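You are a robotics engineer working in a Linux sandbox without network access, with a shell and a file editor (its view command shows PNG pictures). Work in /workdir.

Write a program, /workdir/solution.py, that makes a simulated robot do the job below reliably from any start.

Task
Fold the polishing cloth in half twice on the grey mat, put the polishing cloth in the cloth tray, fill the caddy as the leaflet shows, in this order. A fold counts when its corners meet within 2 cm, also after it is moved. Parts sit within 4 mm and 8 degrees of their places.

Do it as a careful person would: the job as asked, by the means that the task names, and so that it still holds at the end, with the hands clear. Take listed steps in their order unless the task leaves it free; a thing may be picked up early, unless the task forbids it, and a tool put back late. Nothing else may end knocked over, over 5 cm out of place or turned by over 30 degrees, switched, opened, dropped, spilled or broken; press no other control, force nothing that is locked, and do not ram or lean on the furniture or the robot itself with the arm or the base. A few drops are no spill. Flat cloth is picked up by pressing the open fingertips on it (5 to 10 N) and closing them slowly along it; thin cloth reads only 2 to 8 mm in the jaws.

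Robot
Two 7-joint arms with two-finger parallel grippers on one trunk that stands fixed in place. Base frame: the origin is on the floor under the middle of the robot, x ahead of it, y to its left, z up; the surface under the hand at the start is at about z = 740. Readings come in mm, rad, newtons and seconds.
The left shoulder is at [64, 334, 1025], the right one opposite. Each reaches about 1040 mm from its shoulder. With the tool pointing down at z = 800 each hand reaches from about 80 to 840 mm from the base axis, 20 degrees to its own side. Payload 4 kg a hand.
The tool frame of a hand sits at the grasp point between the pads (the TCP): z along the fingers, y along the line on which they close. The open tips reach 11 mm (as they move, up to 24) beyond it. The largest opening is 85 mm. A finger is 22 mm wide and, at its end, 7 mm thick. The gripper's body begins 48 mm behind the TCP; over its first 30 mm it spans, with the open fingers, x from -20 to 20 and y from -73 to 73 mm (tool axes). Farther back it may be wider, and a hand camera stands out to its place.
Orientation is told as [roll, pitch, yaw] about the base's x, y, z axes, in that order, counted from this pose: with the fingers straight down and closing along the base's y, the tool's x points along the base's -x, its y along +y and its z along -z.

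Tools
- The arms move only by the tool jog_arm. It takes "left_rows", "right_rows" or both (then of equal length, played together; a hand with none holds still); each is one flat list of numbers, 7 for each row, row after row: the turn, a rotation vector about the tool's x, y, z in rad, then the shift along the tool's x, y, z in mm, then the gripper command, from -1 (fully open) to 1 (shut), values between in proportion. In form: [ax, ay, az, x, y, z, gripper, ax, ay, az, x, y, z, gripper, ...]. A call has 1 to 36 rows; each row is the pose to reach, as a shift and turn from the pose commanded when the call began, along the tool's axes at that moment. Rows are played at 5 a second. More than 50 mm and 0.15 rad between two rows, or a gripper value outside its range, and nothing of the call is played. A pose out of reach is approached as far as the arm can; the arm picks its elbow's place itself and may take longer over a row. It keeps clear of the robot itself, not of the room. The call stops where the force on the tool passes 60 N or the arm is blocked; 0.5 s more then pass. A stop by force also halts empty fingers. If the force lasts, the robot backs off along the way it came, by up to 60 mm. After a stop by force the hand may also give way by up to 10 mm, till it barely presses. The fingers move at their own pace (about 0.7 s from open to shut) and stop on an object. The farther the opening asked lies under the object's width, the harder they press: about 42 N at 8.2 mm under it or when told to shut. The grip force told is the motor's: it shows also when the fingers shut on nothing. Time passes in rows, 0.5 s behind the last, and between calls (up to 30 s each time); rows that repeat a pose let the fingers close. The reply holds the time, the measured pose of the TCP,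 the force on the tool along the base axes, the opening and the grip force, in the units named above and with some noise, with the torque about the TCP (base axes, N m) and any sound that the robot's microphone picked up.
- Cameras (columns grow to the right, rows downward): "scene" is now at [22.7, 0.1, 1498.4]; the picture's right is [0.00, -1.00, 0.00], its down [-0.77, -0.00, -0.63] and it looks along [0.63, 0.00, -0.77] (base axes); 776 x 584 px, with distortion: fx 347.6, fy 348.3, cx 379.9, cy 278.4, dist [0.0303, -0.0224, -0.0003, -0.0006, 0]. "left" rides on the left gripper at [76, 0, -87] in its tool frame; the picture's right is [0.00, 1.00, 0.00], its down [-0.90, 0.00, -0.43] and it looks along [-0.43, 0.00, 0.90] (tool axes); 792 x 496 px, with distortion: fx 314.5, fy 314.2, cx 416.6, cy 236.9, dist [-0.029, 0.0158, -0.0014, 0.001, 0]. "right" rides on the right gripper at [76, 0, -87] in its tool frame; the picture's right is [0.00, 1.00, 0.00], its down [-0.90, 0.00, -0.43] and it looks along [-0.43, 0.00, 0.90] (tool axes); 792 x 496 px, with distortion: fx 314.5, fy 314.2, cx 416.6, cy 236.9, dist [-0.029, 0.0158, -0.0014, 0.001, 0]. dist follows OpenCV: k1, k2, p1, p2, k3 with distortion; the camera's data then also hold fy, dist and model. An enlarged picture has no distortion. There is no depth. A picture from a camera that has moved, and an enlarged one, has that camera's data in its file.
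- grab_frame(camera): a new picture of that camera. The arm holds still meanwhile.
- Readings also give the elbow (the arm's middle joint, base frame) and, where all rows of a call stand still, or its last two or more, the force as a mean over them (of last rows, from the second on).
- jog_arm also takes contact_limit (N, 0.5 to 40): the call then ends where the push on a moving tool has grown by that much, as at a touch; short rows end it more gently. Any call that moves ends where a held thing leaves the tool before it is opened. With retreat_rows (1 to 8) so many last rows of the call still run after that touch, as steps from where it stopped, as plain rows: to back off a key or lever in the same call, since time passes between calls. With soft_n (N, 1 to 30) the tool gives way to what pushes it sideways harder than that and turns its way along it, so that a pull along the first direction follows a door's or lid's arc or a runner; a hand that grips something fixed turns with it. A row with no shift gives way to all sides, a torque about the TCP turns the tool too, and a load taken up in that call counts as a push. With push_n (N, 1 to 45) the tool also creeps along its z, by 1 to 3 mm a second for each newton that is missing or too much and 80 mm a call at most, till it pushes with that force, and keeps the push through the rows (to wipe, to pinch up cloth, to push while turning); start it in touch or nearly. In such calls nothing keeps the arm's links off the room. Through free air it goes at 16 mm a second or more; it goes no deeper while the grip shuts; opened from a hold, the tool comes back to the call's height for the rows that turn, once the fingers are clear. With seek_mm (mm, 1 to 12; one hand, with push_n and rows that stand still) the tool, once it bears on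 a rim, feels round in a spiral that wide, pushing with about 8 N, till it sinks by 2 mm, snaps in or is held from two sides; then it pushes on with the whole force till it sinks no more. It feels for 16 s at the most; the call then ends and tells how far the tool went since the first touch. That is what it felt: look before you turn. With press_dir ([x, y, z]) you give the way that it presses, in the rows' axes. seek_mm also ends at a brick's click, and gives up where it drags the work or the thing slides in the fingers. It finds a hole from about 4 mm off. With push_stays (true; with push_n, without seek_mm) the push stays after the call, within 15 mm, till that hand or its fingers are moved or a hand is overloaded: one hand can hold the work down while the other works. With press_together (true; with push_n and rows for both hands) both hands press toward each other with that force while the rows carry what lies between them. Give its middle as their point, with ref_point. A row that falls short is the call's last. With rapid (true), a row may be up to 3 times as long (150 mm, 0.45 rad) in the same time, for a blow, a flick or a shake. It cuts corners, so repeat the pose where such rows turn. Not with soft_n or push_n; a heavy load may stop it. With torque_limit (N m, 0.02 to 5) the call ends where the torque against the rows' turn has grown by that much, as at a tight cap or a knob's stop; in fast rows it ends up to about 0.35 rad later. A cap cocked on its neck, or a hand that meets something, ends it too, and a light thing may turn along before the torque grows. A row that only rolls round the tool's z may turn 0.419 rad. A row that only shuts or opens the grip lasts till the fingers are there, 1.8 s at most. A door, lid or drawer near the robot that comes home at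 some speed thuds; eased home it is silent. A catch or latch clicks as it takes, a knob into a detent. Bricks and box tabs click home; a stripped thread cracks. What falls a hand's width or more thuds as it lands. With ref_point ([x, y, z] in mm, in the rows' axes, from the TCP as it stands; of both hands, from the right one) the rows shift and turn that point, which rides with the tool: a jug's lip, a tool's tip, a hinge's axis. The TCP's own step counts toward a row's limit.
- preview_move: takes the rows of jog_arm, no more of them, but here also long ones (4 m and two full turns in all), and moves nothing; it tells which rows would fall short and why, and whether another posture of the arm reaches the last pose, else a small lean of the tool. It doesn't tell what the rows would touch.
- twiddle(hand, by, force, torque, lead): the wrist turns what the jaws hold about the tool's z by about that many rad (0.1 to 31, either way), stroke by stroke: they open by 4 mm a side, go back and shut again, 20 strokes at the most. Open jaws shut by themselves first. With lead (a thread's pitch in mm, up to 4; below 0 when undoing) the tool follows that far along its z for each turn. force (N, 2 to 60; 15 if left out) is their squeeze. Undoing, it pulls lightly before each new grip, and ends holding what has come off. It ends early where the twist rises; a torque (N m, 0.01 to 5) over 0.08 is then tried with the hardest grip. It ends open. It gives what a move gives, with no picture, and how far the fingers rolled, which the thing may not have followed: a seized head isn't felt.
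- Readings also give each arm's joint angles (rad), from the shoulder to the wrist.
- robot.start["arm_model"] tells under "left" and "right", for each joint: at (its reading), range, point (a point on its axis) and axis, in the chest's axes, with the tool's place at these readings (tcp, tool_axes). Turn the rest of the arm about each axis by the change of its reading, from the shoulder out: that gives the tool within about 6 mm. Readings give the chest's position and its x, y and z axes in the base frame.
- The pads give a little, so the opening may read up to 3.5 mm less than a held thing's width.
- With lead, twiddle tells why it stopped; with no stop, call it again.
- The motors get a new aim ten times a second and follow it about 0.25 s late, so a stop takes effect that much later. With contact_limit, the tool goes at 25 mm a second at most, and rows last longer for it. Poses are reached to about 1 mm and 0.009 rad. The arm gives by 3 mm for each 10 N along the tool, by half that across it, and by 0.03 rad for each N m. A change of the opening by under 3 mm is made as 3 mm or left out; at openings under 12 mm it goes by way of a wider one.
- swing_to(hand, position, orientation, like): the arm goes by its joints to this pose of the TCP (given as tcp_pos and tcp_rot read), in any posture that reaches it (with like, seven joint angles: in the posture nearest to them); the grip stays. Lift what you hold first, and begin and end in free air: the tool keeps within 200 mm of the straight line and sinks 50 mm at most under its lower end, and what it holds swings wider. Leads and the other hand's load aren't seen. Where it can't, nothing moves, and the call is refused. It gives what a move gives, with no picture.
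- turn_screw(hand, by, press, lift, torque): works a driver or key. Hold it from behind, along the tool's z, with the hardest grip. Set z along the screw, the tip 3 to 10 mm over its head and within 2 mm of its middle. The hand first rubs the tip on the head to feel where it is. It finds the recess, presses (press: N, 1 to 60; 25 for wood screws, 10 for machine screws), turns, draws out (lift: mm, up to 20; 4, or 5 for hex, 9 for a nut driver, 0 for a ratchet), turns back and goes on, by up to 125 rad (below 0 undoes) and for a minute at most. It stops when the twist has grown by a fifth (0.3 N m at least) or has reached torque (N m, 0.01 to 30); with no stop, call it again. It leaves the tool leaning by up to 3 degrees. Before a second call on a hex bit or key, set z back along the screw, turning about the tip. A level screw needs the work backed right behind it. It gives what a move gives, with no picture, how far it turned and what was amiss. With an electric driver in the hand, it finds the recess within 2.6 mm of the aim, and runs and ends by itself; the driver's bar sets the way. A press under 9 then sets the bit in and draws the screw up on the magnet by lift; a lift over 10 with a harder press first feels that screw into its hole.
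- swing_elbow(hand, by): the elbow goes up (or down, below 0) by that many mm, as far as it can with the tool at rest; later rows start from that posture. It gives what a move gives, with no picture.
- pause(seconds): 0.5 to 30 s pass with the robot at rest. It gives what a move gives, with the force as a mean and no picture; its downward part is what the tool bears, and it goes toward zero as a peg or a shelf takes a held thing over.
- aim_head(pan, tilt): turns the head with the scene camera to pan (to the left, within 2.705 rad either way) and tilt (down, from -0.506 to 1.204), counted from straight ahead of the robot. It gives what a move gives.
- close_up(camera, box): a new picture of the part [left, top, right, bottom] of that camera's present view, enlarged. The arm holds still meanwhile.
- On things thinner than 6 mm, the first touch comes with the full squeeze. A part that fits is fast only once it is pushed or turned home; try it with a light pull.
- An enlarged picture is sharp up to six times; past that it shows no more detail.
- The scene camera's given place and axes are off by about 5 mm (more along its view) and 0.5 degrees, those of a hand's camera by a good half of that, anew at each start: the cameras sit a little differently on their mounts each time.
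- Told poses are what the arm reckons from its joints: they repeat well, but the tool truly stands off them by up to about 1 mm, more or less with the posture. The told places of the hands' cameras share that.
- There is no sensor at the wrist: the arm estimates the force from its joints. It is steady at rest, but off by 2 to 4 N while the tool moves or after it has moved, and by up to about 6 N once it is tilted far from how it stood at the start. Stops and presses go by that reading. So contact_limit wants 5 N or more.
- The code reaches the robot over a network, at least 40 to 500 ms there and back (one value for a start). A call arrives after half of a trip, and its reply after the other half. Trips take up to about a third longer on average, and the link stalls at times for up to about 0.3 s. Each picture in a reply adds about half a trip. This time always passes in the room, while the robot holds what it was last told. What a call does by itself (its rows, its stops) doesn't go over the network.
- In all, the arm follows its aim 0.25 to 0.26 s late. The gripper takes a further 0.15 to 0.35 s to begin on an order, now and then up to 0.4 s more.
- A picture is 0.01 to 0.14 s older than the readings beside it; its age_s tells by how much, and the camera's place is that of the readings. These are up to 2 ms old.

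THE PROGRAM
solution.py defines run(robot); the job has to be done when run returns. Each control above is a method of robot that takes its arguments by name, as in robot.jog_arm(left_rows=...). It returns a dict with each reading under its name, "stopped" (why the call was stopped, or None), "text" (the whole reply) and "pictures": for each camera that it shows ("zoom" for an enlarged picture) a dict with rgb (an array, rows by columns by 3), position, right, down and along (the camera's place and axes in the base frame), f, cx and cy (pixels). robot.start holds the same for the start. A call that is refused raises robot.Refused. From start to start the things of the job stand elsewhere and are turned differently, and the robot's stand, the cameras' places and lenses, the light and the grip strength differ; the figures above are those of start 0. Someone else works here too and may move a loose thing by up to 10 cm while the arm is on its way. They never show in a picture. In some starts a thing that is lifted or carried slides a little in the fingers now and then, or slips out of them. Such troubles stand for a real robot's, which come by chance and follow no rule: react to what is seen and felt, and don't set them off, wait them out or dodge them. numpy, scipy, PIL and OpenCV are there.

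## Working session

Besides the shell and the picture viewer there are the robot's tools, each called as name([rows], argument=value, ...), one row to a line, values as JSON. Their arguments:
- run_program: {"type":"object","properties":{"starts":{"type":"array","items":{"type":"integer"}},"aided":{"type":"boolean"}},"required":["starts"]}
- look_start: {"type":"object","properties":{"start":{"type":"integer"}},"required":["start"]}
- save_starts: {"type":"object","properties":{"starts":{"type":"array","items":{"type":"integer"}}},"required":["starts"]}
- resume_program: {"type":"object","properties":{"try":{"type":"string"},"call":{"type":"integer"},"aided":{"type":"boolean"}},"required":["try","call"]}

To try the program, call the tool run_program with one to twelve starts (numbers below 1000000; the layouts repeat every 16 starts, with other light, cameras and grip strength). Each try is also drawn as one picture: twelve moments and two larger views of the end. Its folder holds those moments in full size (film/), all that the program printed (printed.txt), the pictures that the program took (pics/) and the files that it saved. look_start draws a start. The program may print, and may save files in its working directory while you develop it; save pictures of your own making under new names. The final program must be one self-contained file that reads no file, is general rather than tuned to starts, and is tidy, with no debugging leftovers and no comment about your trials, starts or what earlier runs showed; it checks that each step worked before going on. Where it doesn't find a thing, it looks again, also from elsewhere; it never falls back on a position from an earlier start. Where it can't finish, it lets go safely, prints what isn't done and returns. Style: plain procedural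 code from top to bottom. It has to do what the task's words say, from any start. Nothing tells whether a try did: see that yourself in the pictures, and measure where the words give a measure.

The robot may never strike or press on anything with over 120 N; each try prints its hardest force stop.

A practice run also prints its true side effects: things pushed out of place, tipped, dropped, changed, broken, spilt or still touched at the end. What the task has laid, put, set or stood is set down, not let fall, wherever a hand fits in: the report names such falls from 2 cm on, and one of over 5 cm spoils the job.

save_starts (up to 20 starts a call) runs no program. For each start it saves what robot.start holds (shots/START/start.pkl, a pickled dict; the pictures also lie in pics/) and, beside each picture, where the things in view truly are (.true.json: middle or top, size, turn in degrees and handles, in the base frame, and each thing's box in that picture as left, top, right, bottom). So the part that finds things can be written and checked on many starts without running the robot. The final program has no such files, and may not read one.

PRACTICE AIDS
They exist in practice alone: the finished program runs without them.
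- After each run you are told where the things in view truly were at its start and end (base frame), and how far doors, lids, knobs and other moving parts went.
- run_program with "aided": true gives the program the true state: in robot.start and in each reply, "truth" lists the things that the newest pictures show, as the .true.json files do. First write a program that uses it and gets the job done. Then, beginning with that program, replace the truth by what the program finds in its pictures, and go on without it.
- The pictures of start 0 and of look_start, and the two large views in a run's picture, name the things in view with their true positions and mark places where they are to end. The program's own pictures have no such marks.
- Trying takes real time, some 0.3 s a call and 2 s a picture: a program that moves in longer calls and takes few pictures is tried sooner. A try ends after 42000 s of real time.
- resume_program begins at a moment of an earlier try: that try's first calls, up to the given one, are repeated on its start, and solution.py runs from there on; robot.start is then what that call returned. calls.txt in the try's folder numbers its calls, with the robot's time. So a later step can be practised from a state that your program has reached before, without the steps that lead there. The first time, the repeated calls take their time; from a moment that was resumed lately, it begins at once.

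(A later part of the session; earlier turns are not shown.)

```bash
cd /workdir; cat src/a_core.py src/x_run.py src/z_dev.py; cat dev/build.sh
```

```text
"""Fold the polishing cloth twice, lay it in the tray, then fill the cleaning caddy.

Lengths are in mm, angles in rad, places in the robot's base frame.
"""
import cv2
import numpy as np
from scipy.fft import irfft2, rfft2
from scipy.optimize import least_squares, minimize
from scipy.spatial.distance import cdist
from scipy.spatial.transform import Rotation

HANDS = ("left", "right")
SIDE = {"left": 1, "right": -1}
OTHER = {"left": "right", "right": "left"}
X, Y, Z = np.eye(3)
TOOL_DOWN = np.diag([-1.0, 1.0, -1.0])
TABLE = 740.0
OPEN = 85.0

SHOULDER = {"left": np.array([60.0, 332.0, 1025.0]), "right": np.array([60.0, -332.0, 1025.0])}
UPPER_ARM, FOREARM, WRIST_TO_TCP = 421.0, 314.5, 309.5
JOINT_SIGN = {"left": np.array([-1, 1, 1, 1, 1, 1, 1]), "right": np.array([1, 1, -1, 1, -1, 1, -1])}
JOINT_LIMIT = np.array([3.054, 2.199, 3.054, 2.53, 3.054, 2.042, 3.054])

MAT = (690, 910)
TRAY = (230, 22)
LEAFLET = 420
CLOTH = 315
CADDY = (204, 58, 28)
COLOURS = {"teal": (187, 19, 0.17), "red": (9, 16, 0.55), "green": (135, 32, 0.2), "yellow": (48, 14, 0.38), "blue": (209, 13, 0.33)}
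# In the leaflet's order. Shapes are rings (height, radius) from the foot up; a hole is (place along the caddy, diameter).
PARTS = {
    "cleaner bottle": {
        "colour": "teal", "width": 34, "squeeze": 28, "middle": 44, "grip": 72, "slope": 0, "label": True,
        "hole": (76, 35.6),
        "shape": [("colour", [(0, 17), (28, 17)]), ("unsure", [(28, 17), (68, 17)]), ("colour", [(68, 17), (76, 17), (82, 11)]),
                  ("white", [(82, 9.5), (97, 9.5), (112, 6.5)])]},
    "dust blower": {
        "colour": "red", "width": 50, "squeeze": 40, "middle": 57, "grip": 59, "slope": 0.2, "label": False,
        "hole": (18, 29.6),
        "shape": [("black", [(0, 14), (26, 14)]),
                  ("colour", [(26, 14), (33, 20), (44, 24), (57, 25), (70, 24.5), (81, 21), (89, 13)]),
                  ("black", [(89, 9), (98, 4)]), ("black", [(98, 4), (128, 2)])]},
    "swab tube": {
        "colour": "green", "width": 24, "squeeze": 19, "middle": 42, "grip": 72, "slope": 0, "label": True,
        "hole": (-38, 24.6),
        "shape": [("colour", [(0, 11.5), (30, 11.5)]), ("white", [(30, 11.5), (61, 11.5)]), ("colour", [(61, 11.5), (68, 11.5)]),
                  ("colour", [(68, 12.5), (83, 12.5)])]},
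    "lens brush": {
        "colour": "yellow", "width": 17, "squeeze": 9, "middle": 42, "grip": 64, "slope": 0, "label": False,
        "hole": (-84, 19),
        "shape": [("colour", [(0, 8.6), (84, 8.6)]), ("unsure", [(84, 6), (98, 6)]), ("black", [(98, 6), (115, 7.5), (125, 5)])]},
}
HOLE_DEPTH = 23

state = {}


class Failed(Exception):
    """A step did not work out."""


def need(condition, trouble):
    if not condition:
        raise Failed(trouble)


# ---------------------------------------------------------------- geometry

def vec(*values):
    return np.array(values, float)


def norm(v):
    return float(np.linalg.norm(v))


def unit(v):
    return np.asarray(v, float) / (norm(v) + 1e-12)


def level(p, z=0.0):
    return vec(p[0], p[1], z)


def heading(angle):
    return vec(np.cos(angle), np.sin(angle), 0)


def bearing(v):
    return float(np.arctan2(v[1], v[0]))


def wrap(angle):
    return (angle + np.pi) % (2 * np.pi) - np.pi


def spin(axis, angle):
    return Rotation.from_rotvec(unit(axis) * angle).as_matrix()


def turn_between(first, second):
    return Rotation.from_matrix(second @ first.T).as_rotvec()


def upright(camera_side):
    """The tool straight down, with its camera on the given side."""
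    x = unit(level(camera_side))
    return np.column_stack([x, np.cross(-Z, x), -Z])


def pointed(R, toward, angle):
    """The tool tipped so that its fingers point more toward a level direction."""
    return spin(np.cross(-Z, level(toward)), angle) @ R


def tip_length(gap):
    """How far the fingertips reach beyond the TCP at this opening."""
    return 24 - 57.15 + np.sqrt(57.15 ** 2 - (gap / 2 - 6.2) ** 2)


def tips_at(p, R, gap=0.0):
    """The waypoint that has the middle of the fingertips at p."""
    return p - tip_length(gap) * R[:, 2], R, gap


# ---------------------------------------------------------------- arms

def pose(hand):
    now = state["now"]
    R = Rotation.from_euler("xyz", now[hand + "_tcp_rot"]).as_matrix() @ TOOL_DOWN
    return np.array(now[hand + "_tcp_pos"], float), R


def tips(hand):
    p, R = pose(hand)
    return p + tip_length(state["gap"][hand]) * R[:, 2]


def width(hand):
    return state["now"][hand + "_gripper_width"]


def joints(hand):
    return np.array(state["now"][hand + "_joint angles"])


def move(ways, step=40.0, hold=0, **options):
    """Play each hand's waypoints (place, rotation, opening; None keeps it) in straight lines.

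    Returns whether the hands got there.
    """
    ways = {hand: way if isinstance(way, list) else [way] for hand, way in ways.items()}
    last = {hand: (*state["aim"][hand], state["gap"][hand]) for hand in ways}
    rows = {hand: [] for hand in ways}
    for goals in zip(*ways.values()):
        count, legs = 1, {}
        for hand, goal in zip(ways, goals):
            goal = (*goal, None, None)
            p, R, gap = (old if new is None else new for old, new in zip(last[hand], goal))
            turn = Rotation.from_matrix(last[hand][1].T @ R).as_rotvec()
            count = max(count, int(np.ceil(max(norm(p - last[hand][0]) / step, norm(turn) / 0.145))))
            legs[hand] = (*last[hand][:2], p - last[hand][0], turn, gap)
            last[hand] = (p, R, gap)
        for hand, (p, R, shift, turn, gap) in legs.items():
            rows[hand] += [(p + shift * k, R @ Rotation.from_rotvec(turn * k).as_matrix(), gap)
                           for k in np.arange(1, count + 1) / count]
    rows = {hand: played + played[-1:] * hold for hand, played in rows.items()}
    while rows[hand]:
        count = safe_rows(rows.get("right", []), 92)
        if count == 0:
            if joints("right")[5] > 0.25 and elbow_strayed("right") > 25:
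                state["now"] = state["robot"].swing_elbow(hand="right", by=150)
            count = safe_rows(rows["right"], 92) or min(safe_rows(rows["right"], 62), 4)
            need(count, "the right elbow would come too near the wall")
        lists = {}
        for hand in ways:
            p0, R0 = state["aim"][hand]
            lists[hand + "_rows"] = [
                float(number) for p, R, gap in rows[hand][:count]
                for number in (*Rotation.from_matrix(R0.T @ R).as_rotvec(), *R0.T @ (p - p0), 1 - 2 * gap / OPEN)]
        state["now"] = now = state["robot"].jog_arm(**lists, **options)
        arrived = not now["stopped"] and "out of reach" not in now["text"]
        for hand in ways:
            p, R, state["gap"][hand] = rows[hand][:count][-1]
            state["aim"][hand] = (p, R) if arrived and "push_n" not in options else pose(hand)
            del rows[hand][:count]
        if not arrived:
            return False
    return True


def arm_at(hand, angles):
    """The tool's place and rotation, the joints' places and their axes at these joint angles."""
    model, R, shift, points, axes = state["arms"][hand], np.eye(3), state["now"]["chest position"], [], []
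    for at, point, axis, angle in zip(model["at"], model["point"], model["axis"], angles):
        points.append(R @ point + shift)
        axes.append(R @ axis)
        turn = spin(axes[-1], angle - at)
        R, shift = turn @ R, turn @ (shift - points[-1]) + points[-1]
    return R @ model["tcp"] + shift, R @ np.transpose(model["tool_axes"]), np.array(points), np.array(axes)


def elbow_strayed(hand):
    """How far the elbow is from its highest place."""
    return norm(state["now"][hand + "_elbow"] - posture(hand, *state["aim"][hand])[1])


def safe_rows(rows, margin):
    """How many of these rows the right arm can play, by the least joint motion, before its elbow nears the wall."""
    angles, wall = joints("right"), state.get("wall", -490)
    first = arm_at("right", angles)[2][3, 1]
    for count, (p, R, _) in enumerate(rows[:36]):
        for _ in range(3):
            at, turned, points, axes = arm_at("right", angles)
            slopes = np.hstack([np.cross(axes, at - points) / 1000, axes]).T
            angles = angles + np.linalg.lstsq(slopes, np.append((p - at) / 1000, turn_between(turned, R)), rcond=0.01)[0]
        if points[3, 1] < min(np.clip(posture("right", p, R)[1][1] - 20, wall + 62, wall + margin), max(first - 2, wall + 56)):
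            return count
    return 36


def swing(hand, p, R):
    """Go by the joints to a pose in free air, ending with the elbow up."""
    rot = Rotation.from_matrix(R @ TOOL_DOWN).as_euler("xyz")
    state["now"] = now = state["robot"].swing_to(hand=hand, position=[float(v) for v in p], orientation=list(map(float, rot)),
                                                 like=[float(v) for v in posture(hand, p, R)[0]])
    state["aim"][hand] = pose(hand)
    need(not now["stopped"], f"the {hand} arm was stopped on its way")


def posture(hand, p, R):
    """Joint angles, elbow place and room to the arm's limits (rad) at a pose, with the elbow up."""
    wrist, shoulder = p - WRIST_TO_TCP * R[:, 2], SHOULDER[hand]
    span, line = norm(wrist - shoulder), unit(wrist - shoulder)
    hinge = unit(np.cross(Z, line))
    along = min((UPPER_ARM ** 2 - FOREARM ** 2 + span ** 2) / (2 * span), UPPER_ARM)
    upper = along * line + np.sqrt(UPPER_ARM ** 2 - along ** 2) * np.cross(line, hinge)
    fore = unit(wrist - shoulder - upper)
    M = np.array([np.cross(hinge, fore), hinge, fore]) @ R @ np.diag([-1.0, -1.0, 1.0])
    angles = vec(bearing(line), np.arctan2(upper @ unit(level(line)), upper[2]), 0, np.arccos(np.clip(fore @ unit(upper), -1, 1)),
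                 np.arctan2(M[1, 2], M[0, 2]), np.arccos(np.clip(M[2, 2], -1, 1)), np.arctan2(M[2, 1], -M[2, 0]))
    room = min(*(JOINT_LIMIT - np.abs(angles)), angles[3] - 0.1, angles[5] - 0.2)
    return angles * JOINT_SIGN[hand], shoulder + upper, room


# ---------------------------------------------------------------- the job

def get_ready(robot):
    """Bring the arms into a known posture, find the things and tune the cameras to the arms."""
    start = robot.start
    state.update(robot=robot, now=start, gap=dict.fromkeys(HANDS, OPEN), held=None, parts={}, seated=set(), tried=[], pinching={}, cameras={},
                 arms=start["arm_model"], fix=dict.fromkeys((*HANDS, "scene"), np.zeros(6)))
    state["aim"], state["caddy shift"] = {hand: pose(hand) for hand in HANDS}, np.zeros(3)
    for hand in HANDS:
        view, (p, R) = view_of(start["pictures"][hand]), pose(hand)
        state["cameras"][hand] = dict(view, place=R.T @ (view["place"] - p), axes=view["axes"] @ R)
    robot.aim_head(pan=0, tilt=0.9)
    state["cameras"]["scene"] = view_of(robot.grab_frame(camera="scene")["pictures"]["scene"])
    move({"left": (vec(400, 300, 1020),), "right": (vec(430, -230, 1020),)})
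    swing("left", vec(300, 420, 1000), upright(X))
    swing("right", vec(380, -260, 1000), upright(X))
    move({"right": (vec(215, -320, 1000),)}, hold=1)
    view = look("scene", vec(560, -60, TABLE), 480)
    tray = find_tray(view)
    need(tray is not None, "the tray is not to be seen")
    state["tray"] = tray[0]
    find_bounds(view, tray[0])
    note('bounds', state['front'], state['wall'], *state['leaflet']) #dbg
    survey()
    calibrate()


def calibrate():
    """Tune the hand cameras on the fingers, then the head's on where they see the tray and the caddy."""
    for _ in range(3):
        before = state["tray"], state["caddy"][0]
        R = pointed(upright(X), X, 0.5)
        travel("left", before[0] + vec(-105, 0, 220), R, OPEN)
        travel("right", vec(before[1][0] - 40, max(before[1][1], state["wall"] + 150), 950), R, OPEN)
        tuned = [calibrate_hand_camera(hand) for hand in HANDS]
        close = find_tray(look("left", before[0], 175)), find_caddy(look("right", before[1], 130))
        for hand in HANDS:
            park(hand)
        view = look("scene", (before[0] + before[1]) / 2, 380)
        seen = find_tray(view), find_caddy(view)
        need(seen[0] and seen[1], "the tray or the caddy is not to be seen")
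        state["tray"], state["caddy"] = seen[0][0], seen[1]
        if all(tuned) and all(close) and all(norm(a[0] - b) < 4 for a, b in zip(seen, before)):
            break
    else:
        raise Failed("the cameras can't be tuned")
    true, pixels = np.array([place for place, _ in close]), project(view, np.array([place for place, _ in seen]))
    doubt = vec(3, 3, 6, 0.005, 0.005, 0.005)
    state["fix"]["scene"] = doubt * least_squares(
        lambda q: np.append((project(corrected(view, q * doubt), true) - pixels) * 2, q), np.zeros(6)).x
    state["tray"], state["caddy"] = true[0], close[1]
    find_bounds(corrected(view, state["fix"]["scene"]), true[0])
    note('calib', true, state['fix']['scene'][:3], state['fix']['scene'][3:] * 1000, state['front'], state['wall']) #dbg


def succeeds(step, /, *arguments, **options):
    """Whether a step runs through without a mishap."""
    try:
        step(*arguments, **options)
    except (Failed, state["robot"].Refused) as trouble:
        note('FAILED', step.__name__, *arguments[:1] * (step is not move), trouble) #dbg
        state["trouble"] = str(trouble)
        return False
    return True


def put_back():
    """Set the held part down on a free place of the mat."""
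    name, foot, _ = state["held"]
    p, R = pose("right")
    move({"right": (p + 30 * Z,)}, step=15)
    drop = min(np.min(state["load"][:, :3] @ R[2] - state["load"][:, 3]), foot @ R[2])
    poses = [(level(spot - turned @ foot, TABLE - drop), turned)
             for spot in free_spots(name, lambda place: True)[:6] for turned in (spin(Z, k * np.pi / 4) @ R for k in range(8))]
    set_down(name, *best_pose(poses, width("right") + 15, obstacles(), R, 70)[1:])


def free_hands():
    """After a mishap: set down what is held, open the jaws and lift the hands."""
    for hand in HANDS:
        state["aim"][hand] = pose(hand)
    if state["held"] and holds(state["held"][0]) and not succeeds(put_back) and state["held"]:
        move({"right": (level(pose("right")[0], TABLE),)}, step=10, contact_limit=6)
        state["aim"]["right"] = pose("right")
        let_go()
    state["held"] = None
    if state["pinching"]:
        places = {hand: tips(hand) - state["origin"] for hand in state["pinching"]}
        ways = {hand: tips_at(spot(max(ahead, min(up, 200)), left, min(up, 35)), state["aim"][hand][1])
                for hand, (ahead, left, up) in places.items()}
        succeeds(move, ways, step=20, contact_limit=10)
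        release(*places)
    for hand in HANDS:
        p, R = state["aim"][hand]
        if p[2] < 860:
            move({hand: [(p + 2 * Z, None, min(width(hand) + 15, OPEN)), (p + 2 * Z,), (p + 90 * Z,)]}, step=20)


def attempt(step, *arguments, tries=4):
    """Do a step, starting it afresh after a mishap."""
    for _ in range(tries):
        if succeeds(step, *arguments):
            return
        succeeds(free_hands)
    raise Failed(state["trouble"])


# ---- dev only
import os, re, sys, pickle, time, traceback
say = print
LOG = []
def note(*a):
    def f(x):
        if isinstance(x, np.ndarray): return str(np.round(x, 2 if x.size and abs(x).max() < 7 else 0).tolist()).replace('.0,', ',').replace('.0]', ']').replace(' ', '')
        if isinstance(x, (float, np.floating)): return f'{x:.2f}'
        return str(x)
    with open('out.txt', 'a') as o: o.write(' '.join(f(x) for x in a) + '\n')
def variant():
    m = re.search(r'start(\d+)', os.getcwd()); return int(m.group(1)) // 16 if m else None
TRUTH = {}
def true_corners(): return np.array(TRUTH['polishing cloth']['own_corners'])
class Spy:
    def __init__(s, robot):
        s.r = robot; s.start = robot.start; s.Refused = robot.Refused; s.n = 0; s.t0 = time.time(); s.clock = 0
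        for t in robot.start.get('truth', []): TRUTH[t['name']] = t
    def __getattr__(s, name):
        def call(**kw):
            who = '<'.join(f.name for f in traceback.extract_stack()[::-1][1:5] if f.name not in ('move', 'look', 'run', '<module>', '<listcomp>'))
            try: r = getattr(s.r, name)(**kw)
            except s.Refused as e: note('REFUSED', name, who, e); raise
            s.n += 1; s.clock = r.get('clock', s.clock)
            for t in r.get('truth') or []: TRUTH[t['name']] = t
            e = dict(n=s.n, name=name, who=who, kw=kw, r={k: v for k, v in r.items() if k != 'pictures'}, aim=dict(state.get('aim', {})))
            e['state'] = pickle.dumps({k: v for k, v in state.items() if k not in ('robot', 'cameras', 'now')})
            for k, p in (r.get('pictures') or {}).items():
                e['pic'] = dict(p, rgb=cv2.imencode('.jpg', np.ascontiguousarray(p['rgb']), [1, 97, cv2.IMWRITE_JPEG_SAMPLING_FACTOR, cv2.IMWRITE_JPEG_SAMPLING_FACTOR_444])[1]); e['fix'] = dict(state.get('fix', {}))
            with open('log.pkl', 'ab') as o: pickle.dump(e, o)
            t = f'#{s.n} [{s.clock:.0f} {time.time()-s.t0:.0f}] {name[:5]} {who}'
            if 'left_tcp_pos' in r:
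                for h in HANDS:
                    if h + '_rows' in kw or kw.get('hand') == h:
                        t += f" |{h[0]} {r[h+'_tcp_pos']} F{np.round(r[h+'_wrist_force']).astype(int).tolist()} w{r[h+'_gripper_width']} e{np.round(r[h+'_elbow']).astype(int).tolist()} j{np.min(JOINT_LIMIT-np.abs(r[h+'_joint angles'])):.2f}"
                ex = [l for l in r['text'].split('\n') if l and not l.startswith(('clock', 'left_', 'right_', 'chest', 'head', 'left joints', 'right joints', 'truth'))]
                t += ' ' + ' '.join(ex)[:260]
            else: t += ' ' + kw.get('camera', '')
            note(t.replace(', ', ','))
            return r
        return call
main_run = globals().get('run')
def run(robot):
    try: (globals().get('experiment') or main_run)(Spy(robot))
    except Exception:
        note(traceback.format_exc()); say(traceback.format_exc()[-600:])
def snap(tag, c, r):
    look('scene', c, r)
    if TRUTH: note('K', tag, true_corners() - state['origin'], TRUTH['polishing cloth']['top_z'] - 740)
#!/bin/bash
# dev/build.sh [experiment files]  -> solution.py with the spy;   dev/build.sh final -> clean solution.py
cd /workdir
if [ "$1" = final ]; then cat src/[a-y]_*.py | grep -v '#dbg$' > solution.py; else cat src/[a-y]_*.py "$@" src/z_dev.py > solution.py; fi
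python3 -m py_compile solution.py && date
```

```bash
cd /workdir; for f in dev/res.py dev/ob.py dev/i4.py dev/h4.py dev/dl.py dev/ov.py dev/ed.py dev/last.sh dev/fake.py; do echo "### $f"; cat $f; done
```

```text
### dev/res.py


def restore(robot, run, st, n):
    d = f'/workdir/runs/{run}_start{st}/'; L = []
    with open(d + 'log.pkl', 'rb') as f:
        while len(L) < n: L.append(pickle.load(f))
    S = pickle.load(open('/workdir/shots/5/start.pkl', 'rb')); now = robot.start
    if 'left_tcp_pos' not in now: now = [e['r'] for e in L if 'left_tcp_pos' in e['r']][-1]
    for e in L:
        for t in e['r'].get('truth') or []: TRUTH.setdefault('_', 0); TRUTH[t['name']] = t
    if 'state' in L[-1]: state.update(pickle.loads(L[-1]['state']))
    else:
        txt = open(d + 'out.txt').read(); F, W = map(float, re.search(r'calib .* (\S+) (\S+)\n', txt).groups())
        state.update(front=F, wall=W, origin=vec(*eval(re.search(r'origin (\S+)', txt).group(1))), parts={}, seated=set(), tried=[], held=None, pinching={},
                     fix=[e['fix'] for e in L if 'fix' in e][-1], tray=vec(*eval(re.search(r'calib (\S+)', txt).group(1))[0]), arms=S['arm_model']); state['tray turn'] = 0.
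    state.update(robot=robot, now=S, cameras={})
    for hand in HANDS:
        view, (p, R) = view_of(S['pictures'][hand]), pose(hand)
        state['cameras'][hand] = dict(view, place=R.T @ (view['place'] - p), axes=view['axes'] @ R)
    state['cameras']['scene'] = view_of(robot.grab_frame(camera='scene')['pictures']['scene'])
    state['now'] = now; state['aim'] = {h: pose(h) for h in HANDS}; state['gap'] = {}
    for h in HANDS: state['gap'][h] = (1 - [e['kw'][h + '_rows'][-1] for e in L if h + '_rows' in e['kw']][-1]) * OPEN / 2
def K(tag):
    look('scene', level(true_corners().mean(0), 745) + 30 * X, 60 + np.ptp(true_corners()[:, 1]) / 2.6); k = true_corners()
    note('K', tag, k - state['origin'], round(TRUTH['polishing cloth']['top_z'] - 740), *[round(state['now'][h + '_wrist_force'][2], 1) for h in HANDS]); return k
### dev/ob.py


def peek(places, turn=2.1):
    ways = {}
    for h, (c, side) in places.items():
        R = pointed(upright(heading(side * turn)), -heading(side * turn), 0.12); eye = level(c, 748) + 15 * X - 10 * side * Y + 125 * heading(side * turn) + 150 * Z
        ways[h] = [(eye - R @ state['cameras'][h]['place'], R, OPEN)]
    move(ways, step=48, hold=1)
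    for h, (c, side) in places.items(): look(h, level(c, 748) + 15 * X - 10 * side * Y, 52)
    step_aside(*places)
def stroke(P, up, shifts, layers=2, hold=1, d=None):
    at = lambda h, p: tips_at(level(p, TABLE + 2 * layers + p[2]), closing_along(h, (d or {}).get(h, Y)))
    P = {h: level(p) for h, p in P.items()}
    move({h: [at(h, p + 40 * Z)] for h, p in P.items()}, step=48)
    move({h: [at(h, p + 10 * Z), at(h, p + up * Z), at(h, p + up * Z), at(h, p + up * Z + shifts.get(h, 0 * X))] for h, p in P.items()}, step=8, hold=hold)
    note('F', *[state['now'][h + '_wrist_force'][2] for h in P])
    move({h: [at(h, p + 40 * Z + shifts.get(h, 0 * X))] for h, p in P.items()}, step=15)
### dev/i4.py


def prelude(robot):
    restore(robot, '019', 961, 77)
    d = {h: unit(X - SIDE[h] * Y) for h in HANDS}; top = {'left': 0, 'right': 1}; low = {'left': 3, 'right': 2}
    k = true_corners()
    stroke({h: k[top[h]] + 110 * X - 20 * SIDE[h] * Y for h in HANDS}, -2, {h: (k[low[h]] - k[top[h]])[0] * X * 1.3 for h in HANDS}); k = K('back')
    stroke({'right': k[1] + 25 * d['right']}, -2, {'right': -14 * Y}); k = K('right')
    step_aside(*HANDS); return k
def flip(k, near=64, bite=44, tilt=.36, sw=.07, apex=90, wipe=14, lean=.15):
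    outline = cloth_outline(spot(80, 0), 200); corners = {'left': level(k[3], TABLE), 'right': level(k[2], TABLE)}
    along = unit(corners['left'] - corners['right']); back = np.cross(along, Z)
    def rim(end, ahead):
        points = outline[np.abs((outline - corners[end]) @ back - ahead) < 6]
        return corners[end] + ahead * back + SIDE[end] * np.max(SIDE[end] * (points - corners[end]) @ along) * along
    depth = np.max(((outline - corners["left"]) @ back)[(corners["left"] - outline) @ along < 60]) - 7
    places = {"left": depth - 14, "right": near}
    for hand, ahead in places.items():
        sweep({hand: (rim("left", ahead), -along, bite if hand == 'right' else 44)}, 2, sw)
        if hand == "left": carry({hand: [(tips(hand) + 14 * Z, pointed(pointed(upright(back), -back, 0.2), -along, 0.9))]})
    ends = {hand: rim("right", ahead - 2) + 41 * along for hand, ahead in places.items()}
    ends["right"] = corners["right"] + (near - 4) * back + ((corners["left"] - tips("right")) @ along) * along
    lasts = {"left": pointed(pointed(upright(back), back, -.1), -along, 0.9 - tilt), "right": pointed(pointed(upright(back), back, lean), along, tilt)}
    ways = {}
    for hand, end in ends.items():
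        start, first = level(tips(hand), TABLE), state["aim"][hand][1]; turn = turn_between(first, lasts[hand])
        ways[hand] = [(start + share * (end - start) + up * Z, Rotation.from_rotvec(turn * share).as_matrix() @ first)
                      for share, up in ((0.1, 38), (0.3, .82 * apex), (0.5, apex), (0.7, .85 * apex), (0.88, 45), (1, 17))]
    carry(ways, step=30, hold=1); K('laid2')
    move({hand: (state["aim"][hand][0] + 3 * Z, None, 26) for hand in HANDS}, hold=1); state["pinching"].clear()
    away = -44 * along + (wipe - 20) * Z
    move({hand: [(state["aim"][hand][0] + away,), (state["aim"][hand][0] + away + 60 * Z + 40 * Y * (hand == "left"), pointed(upright(X), X, 0.15) if hand == "right" else None)] for hand in HANDS}, step=15)
    step_aside(*HANDS); c = corners['right']; K('fold2')
    if PEEK: peek({'right': (c, -1)})
    pat({'right': (c + near * back, along)}, 4); K('pat45'); pat({'right': (c + 14 * back, along)}, 4); K('pat12'); peek({'right': (c, -1)})
def experiment(robot):
    flip(prelude(robot), **VAR)
### dev/h4.py


def oblique(places):
    ways = {}
    for h, c in places.items():
        R = slant(h, 0.35, 0.15); ways[h] = [(level(c, 750) + 20 * X - 100 * R[:, 2], R, OPEN)]
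    move(ways, step=48, hold=1)
    for h, c in places.items(): look(h, level(c, 750) + 15 * X, 55)
    step_aside(*places)
#---
def corner_shots(tag, close=True):
    k = true_corners()
    look('scene', level(k.mean(0), 745) + 60 * X + 70 * Y * (np.ptp(k[:, 1]) < 100), 115 + np.ptp(k[:, 1]) / 4)
    k = true_corners(); note('K', tag, k - state['origin'], TRUTH['polishing cloth']['top_z'] - 740, round(cdist(k, k).max()))
    return k
def pairs(k):
    out = {}
    for h in HANDS:
        a, b = np.argsort(-SIDE[h] * k[:, 1])[:2]
        out[h] = (k[a], k[b]) if a in state['tops'] else (k[b], k[a])
    return out
V2 = [(24, .2, 44, 0), (24, .36, 44, 1), (34, .2, 44, 1), (34, .36, 44, 0), (24, .2, 52, 1), (24, .36, 52, 0),
      (34, .2, 52, 0), (34, .36, 52, 1), (24, .2, 44, 1), (24, .36, 44, 0), (34, .2, 44, 0), (34, .36, 44, 1)]
def first(v):
    make_room(); note('origin', state['origin'], state['front'])
    o = spread(5); k = true_corners(); state['tops'] = list(np.argsort(-k[:, 2] - k[:, 0])[:2])
    state['near'] = fold_once(o); step_aside(*HANDS)
def mend(v):
    k = corner_shots('fold1'); P = pairs(k); corners, along, back = state['near']
    d = {h: unit(back - SIDE[h] * along) for h in HANDS}
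    note('E1', *[P[h][0] - P[h][1] for h in HANDS])
    if max(norm(a - b) for a, b in P.values()) > 75: raise Failed('bad fold 1')
    pat({h: (corners[h], d[h]) for h in HANDS}, 2); oblique(corners)
    k = corner_shots('patted'); P = pairs(k); note('E1', *[P[h][0] - P[h][1] for h in HANDS])
def second(v):
    note('V', *V2[v])
    c, along, back, depth = fold_again(*V2[v])
    k = corner_shots('fold2')
    need(cdist(k, k).max() < 90, 'bad fold 2')
    pat({'right': (c + 45 * back, along)}, 4); corner_shots('pat45'); pat({'right': (c + 12 * back, along)}, 4); oblique({'right': c})
    corner_shots('pat12')
def third(v):
    put_in_tray((55, 85)[v % 2], (38, 50)[v // 2 % 2])
    k = corner_shots('tray'); oblique({'right': k.mean(0)})
def experiment(robot):
    st = int(re.search(r'start(\d+)', os.getcwd()).group(1)); v = st // 16 % 12
    get_ready(robot)
    try:
        attempt(first, v, tries=1); attempt(mend, v, tries=1); attempt(second, v, tries=1); attempt(third, v, tries=1)
    except Failed as e: say('gave up cloth', e)
### dev/dl.py
import sys,importlib; sys.path.insert(0,'/workdir'); sys.path.insert(0,'/workdir/dev')
import glob
exec(''.join(open(f).read() for f in sorted(glob.glob('/workdir/src/[a-y]_*.py'))),globals())
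from logs import load,starts,pic,tr
from montage import montage
from truth import truth
def note(*a): print(*[np.round(x,2) if isinstance(x,(float,np.ndarray)) else x for x in a])
def V(e): return view_of(pic(e))
def bgr(v): return np.ascontiguousarray(v['rgb'][...,::-1])
def show(ims,cols=3,scale=1,lab=None): montage(ims,cols,'/workdir/view/a.png',scale,lab)
def VV(e):
    v=V(e); f=e.get('fix',{}).get(e['kw']['camera'])
    return develop(corrected(v,f) if f is not None else v)
def pics(run,st,rx):
    import re
    return [e for e in load(run,st) if 'pic' in e and re.search(rx,e['who']+' '+e['kw']['camera'])]
def over(v,name,foot,axis,im=None,col=(255,0,255)):
    im=bgr(v).copy() if im is None else im
    for sh,pr in PARTS[name]['shape']:
        cv2.polylines(im,[cv2.convexHull((project(v,foot+rings(pr)@axes_along(axis).T)*16).astype(np.int32))],True,col,1,cv2.LINE_AA,4)
    return im
def world(st):
    T=truth(st%16); m=vec(*T['grey mat']['top']); state.update(front=m[0]-345,wall=m[1]-458,seated=set(),tried=[],parts={})
    state['leaflet']=vec(m[0]+120,m[1]+35,740),vec(m[0]+120,m[1]-365,740); state['cameras']={'scene':{'place':vec(23,0,1498)}}
    return T
### dev/ov.py
# ov.py RUN[,RUN] ST[,ST] REGEX cols w [max] : marked pictures
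exec(open('/workdir/dev/dl.py').read())
ims=[];lab=[]; W=int(sys.argv[5])
for run in sys.argv[1].split(','):
  for st in (starts(run) if sys.argv[2]=='all' else map(int,sys.argv[2].split(','))):
    P=pics(run,st,sys.argv[3])
    if len(sys.argv)>6: P=eval('P['+sys.argv[6]+']')
    for e in P:
        v=VV(e); im=bgr(v).copy()
        for T in [t for t in e['r'].get('truth',[]) if t['name']=='polishing cloth']:
            for i,k in enumerate(np.array(T['own_corners'])):
                p=project(v,k).astype(int); cv2.circle(im,tuple(map(int,p)),5,(0,0,255),1); cv2.putText(im,str(i),(int(p[0])+6,int(p[1])+18),0,.7,(0,0,255),2)
        h,w=im.shape[:2]; c=min(w//2,int(h*.62)); im=im[:,w//2-c:w//2+c]
        ims.append(cv2.resize(im,(W,int(W/1.24)),interpolation=cv2.INTER_AREA)); lab.append(f"{run} {st} #{e['n']} {e['kw']['camera'][0]}")
show(ims,int(sys.argv[4]),1,lab)
### dev/ed.py
def ed(f,*pairs):
    p='/workdir/src/'+f; s=open(p).read()
    for a,b in zip(pairs[::2],pairs[1::2]):
        if isinstance(a,tuple):
            i=s.index(a[0]); j=s.index(a[1],i) if a[1] else len(s); s=s[:i]+b+s[j:]
        else:
            assert a in s, (f,a); s=s.replace(a,b)
    open(p,'w').write(s)
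### dev/last.sh
#!/bin/bash
cd /workdir; d=$(ls -d runs/* | tail -1); echo $d $(date +%H:%M); grep -vE '^(#|truth|edge|F )' $d/out.txt | cut -c1-200 | tail -${1:-20}
### dev/fake.py
exec(open('/workdir/dev/dl.py').read())
import pickle,traceback
np.set_printoptions(precision=2,suppress=True,linewidth=200)
S=pickle.load(open('/workdir/shots/5/start.pkl','rb'))
FINE=('fold_again','take_near_side')
class Fake:
    class Refused(Exception): pass
    def __init__(s,F,E):
        s.t=0; s.seen=set(); s.calls=0; s.stats={}; s.g=dict.fromkeys(HANDS,85.); s.raised=0
        state.clear(); state.update(robot=s,arms=S['arm_model'],now={'chest position':S['chest position']},front=F,wall=E-675,parts={},seated=set(),tried=[],pinching={},held=None,tray=vec(F+215,E+115,740),origin=vec(np.clip(395,F+55,F+120),E-200,740),gap=dict(s.g))
        state['tray turn']=0.
        P={'left':vec(300,420,1000),'right':vec(215,-320,1000)}; s.q={h:posture(h,P[h],upright(X))[0] for h in HANDS}; s.aim={h:(P[h],upright(X)) for h in HANDS}
        for h in HANDS: s.ik(h,*s.aim[h],8)
        state['now']=s.reply(); state['aim']=dict(s.aim)
    def ik(s,h,p,R,n=3):
        for _ in range(n):
            at,T,pts,ax=arm_at(h,s.q[h]); J=np.hstack([np.cross(ax,at-pts)/1000,ax]).T
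            s.q[h]=s.q[h]+np.linalg.lstsq(J,np.append((p-at)/1000,turn_between(T,R)),rcond=.01)[0]
        return norm(arm_at(h,s.q[h])[0]-p)
    def reply(s):
        r={'chest position':S['chest position'],'stopped':None,'text':''}
        for h in HANDS:
            p,R=s.aim[h]; r.update({h+'_tcp_pos':p,h+'_tcp_rot':Rotation.from_matrix(R@TOOL_DOWN).as_euler('xyz'),h+'_joint angles':s.q[h],h+'_gripper_width':max(s.g[h],3),h+'_wrist_force':np.zeros(3),h+'_elbow':arm_at(h,s.q[h])[2][3]})
        return r
    def swing_elbow(s,hand,by):
        s.raised+=1; s.q[hand]=posture(hand,*s.aim[hand])[0]; s.ik(hand,*s.aim[hand],6); return s.reply()
    def jog_arm(s,**kw):
        who='<'.join([f.name+(str(f.lineno) if f.name in FINE else '') for f in traceback.extract_stack()[::-1] if f.name not in('jog_arm','move','carry','carry_abreast','pinch')][:2]).replace('<<module>','').replace('<<listcomp>','').replace('<<lambda>','')
        R_={h:np.reshape(kw[h+'_rows'],(-1,7)) for h in HANDS if h+'_rows' in kw}; A=dict(s.aim); n=len(next(iter(R_.values())))
        s.calls+=1
        if kw.get('contact_limit')==5:
            sp=norm(tips('left')-tips('right')); n=int(np.clip((s.tauts.pop(0)-sp)/4.4,1,n)) if s.tauts else 6
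        for i in range(n):
            st=s.stats.setdefault(who,dict(wall=999,lim=9,j4=9,j6=9,err=0,sep=999,dq=0,t=0)); st['t']+=.2; s.t+=.2; B={}
            for h in HANDS:
                if h in R_:
                    r=R_[h][i]; s.aim[h]=(A[h][0]+A[h][1]@r[3:6],A[h][1]@Rotation.from_rotvec(r[:3]).as_matrix()); s.g[h]=(1-r[6])*OPEN/2; q0=s.q[h].copy()
                    e=s.ik(h,*s.aim[h])
                    if e>1 or s.q[h][3]<0.12 or (JOINT_LIMIT-abs(s.q[h])).min()<0:
                        key=(who,h,s.calls)
                        if key not in s.seen: s.seen.add(key); print('   BAD',who,h,np.round(s.aim[h][0]-state['origin']),'z',s.aim[h][1][:,2],'x',s.aim[h][1][:,0],'q',s.q[h],'room',round(posture(h,*s.aim[h])[2],2),'e',round(e))
                        s.q[h]=posture(h,*s.aim[h])[0]; s.q[h][3]=max(s.q[h][3],.3)
                    st['err']=max(st['err'],e); st['dq']=max(st['dq'],abs(s.q[h]-q0).max())
                q=s.q[h]; pts=arm_at(h,q)[2]; st['lim']=min(st['lim'],(JOINT_LIMIT-abs(q)).min()); st['j4']=min(st['j4'],q[3]); st['j6']=min(st['j6'],q[5])
                o=hand_spheres(s.g[h]); o[:,:3]=s.aim[h][0]+o[:,:3]@s.aim[h][1].T
                B[h]=np.vstack([o,np.column_stack([np.linspace(pts[5],pts[3],6),np.full(6,48)])])
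                if h=='right': st['wall']=min(st['wall'],(B[h][:,1]-B[h][:,3]).min()-state['wall'])
            D=cdist(B['left'][:,:3],B['right'][:,:3])-B['left'][:,3:]-B['right'][:,3]; Wr=[15,16,17]+list(range(20,26))
            if D.min()<st['sep']: st['at']=(*np.unravel_index(D.argmin(),D.shape),i,n)
            st['sep']=min(st['sep'],D.min()); st['wr']=min(st.get('wr',999),D[np.ix_(Wr,Wr)].min())
        s.t+=.9; r=s.reply()
        if kw.get('contact_limit')==5: r['stopped']='x'
        return r
def poly(*c):
    c=[spot(*p) for p in c]; return np.vstack([np.linspace(a,b,int(norm(b-a)),endpoint=False) for a,b in zip(c,c[1:]+c[:1])])
def note(*a): pass
def snap(*a): pass
def find_tray_again(): pass
Q=[]
def cloth_outline(c,r): return Q.pop(0) if len(Q)>1 else Q[0]
def report(all_):
    for w in dict.fromkeys(w for a in all_ for w in a[1]):
        ex=lambda k:(max if k in('err','dq','t') else min)((a[1][w][k],a[0]) for a in all_ if w in a[1])
        if ex('wall')[0]<70 or ex('lim')[0]<.2 or ex('j6')[0]<.2 or ex('sep')[0]<60: print(w.ljust(22),' '.join(f"{k}={ex(k)[0]:.2f}@{ex(k)[1]}" for k in ('wall','lim','j6','wr','sep')),[int(x) for x in dict(all_)[ex('sep')[1]][w]['at']])
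if __name__=='__main__':
    A1,A2=eval(sys.argv[2]) if len(sys.argv)>2 else (.4,0); exec(open('/workdir/dev/h4.py').read().split('#---')[0])
    all_=[]; look=lambda *a:0
    for F,E in ((253,135),(303,185),(353,185),(353,135),(353,85),(403,185),(403,135),(453,85)):
        f=Fake(F,E); state['origin'][1]=E-200; sq=poly((0,157),(300,157),(300,-157),(0,-157)); strip=poly((0,157),(164,157),(164,-157),(0,-157))
        d=F+55-state['origin'][0]
        def apex(x,y,a): u=heading(a+np.pi/4)*200; w=heading(a-np.pi/4)*200; return poly((x,y),(x+u[0],y+u[1]),(x+w[0],y+w[1]))
        Q[:]=[poly((45+d,-45),(60+d,20),(160+d,110),(270+d,-20),(230+d,-80)),apex(0,-70,A1),apex(5,0,A2),sq]; f.tauts=[250,358,281]
        o=spread(); t1=f.t; c,al,ba=fold_once(o); Q[:]=[strip]; step_aside(*HANDS); pat({h:(c[h],unit(X-SIDE[h]*Y)) for h in HANDS},2); step_aside(*HANDS); t2=f.t
        oblique(c)
        for v in eval(sys.argv[1]): c,al,ba,de=fold_again(*v)
        pat({'right':(c+45*X,Y)},4); pat({'right':(c+12*X,Y)},4); step_aside('right'); oblique({'right':c})
        Q[:]=[poly((0,3),(164,3),(164,-157),(0,-157))]; t3=f.t; put_in_tray(); oblique({'right':state['tray']+vec(-80,-80,0)}); all_.append((f'{F}/{E}',f.stats)); print(F,E,f.raised,round(t1),round(t2),round(t3),round(f.t))
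    report(all_)
```

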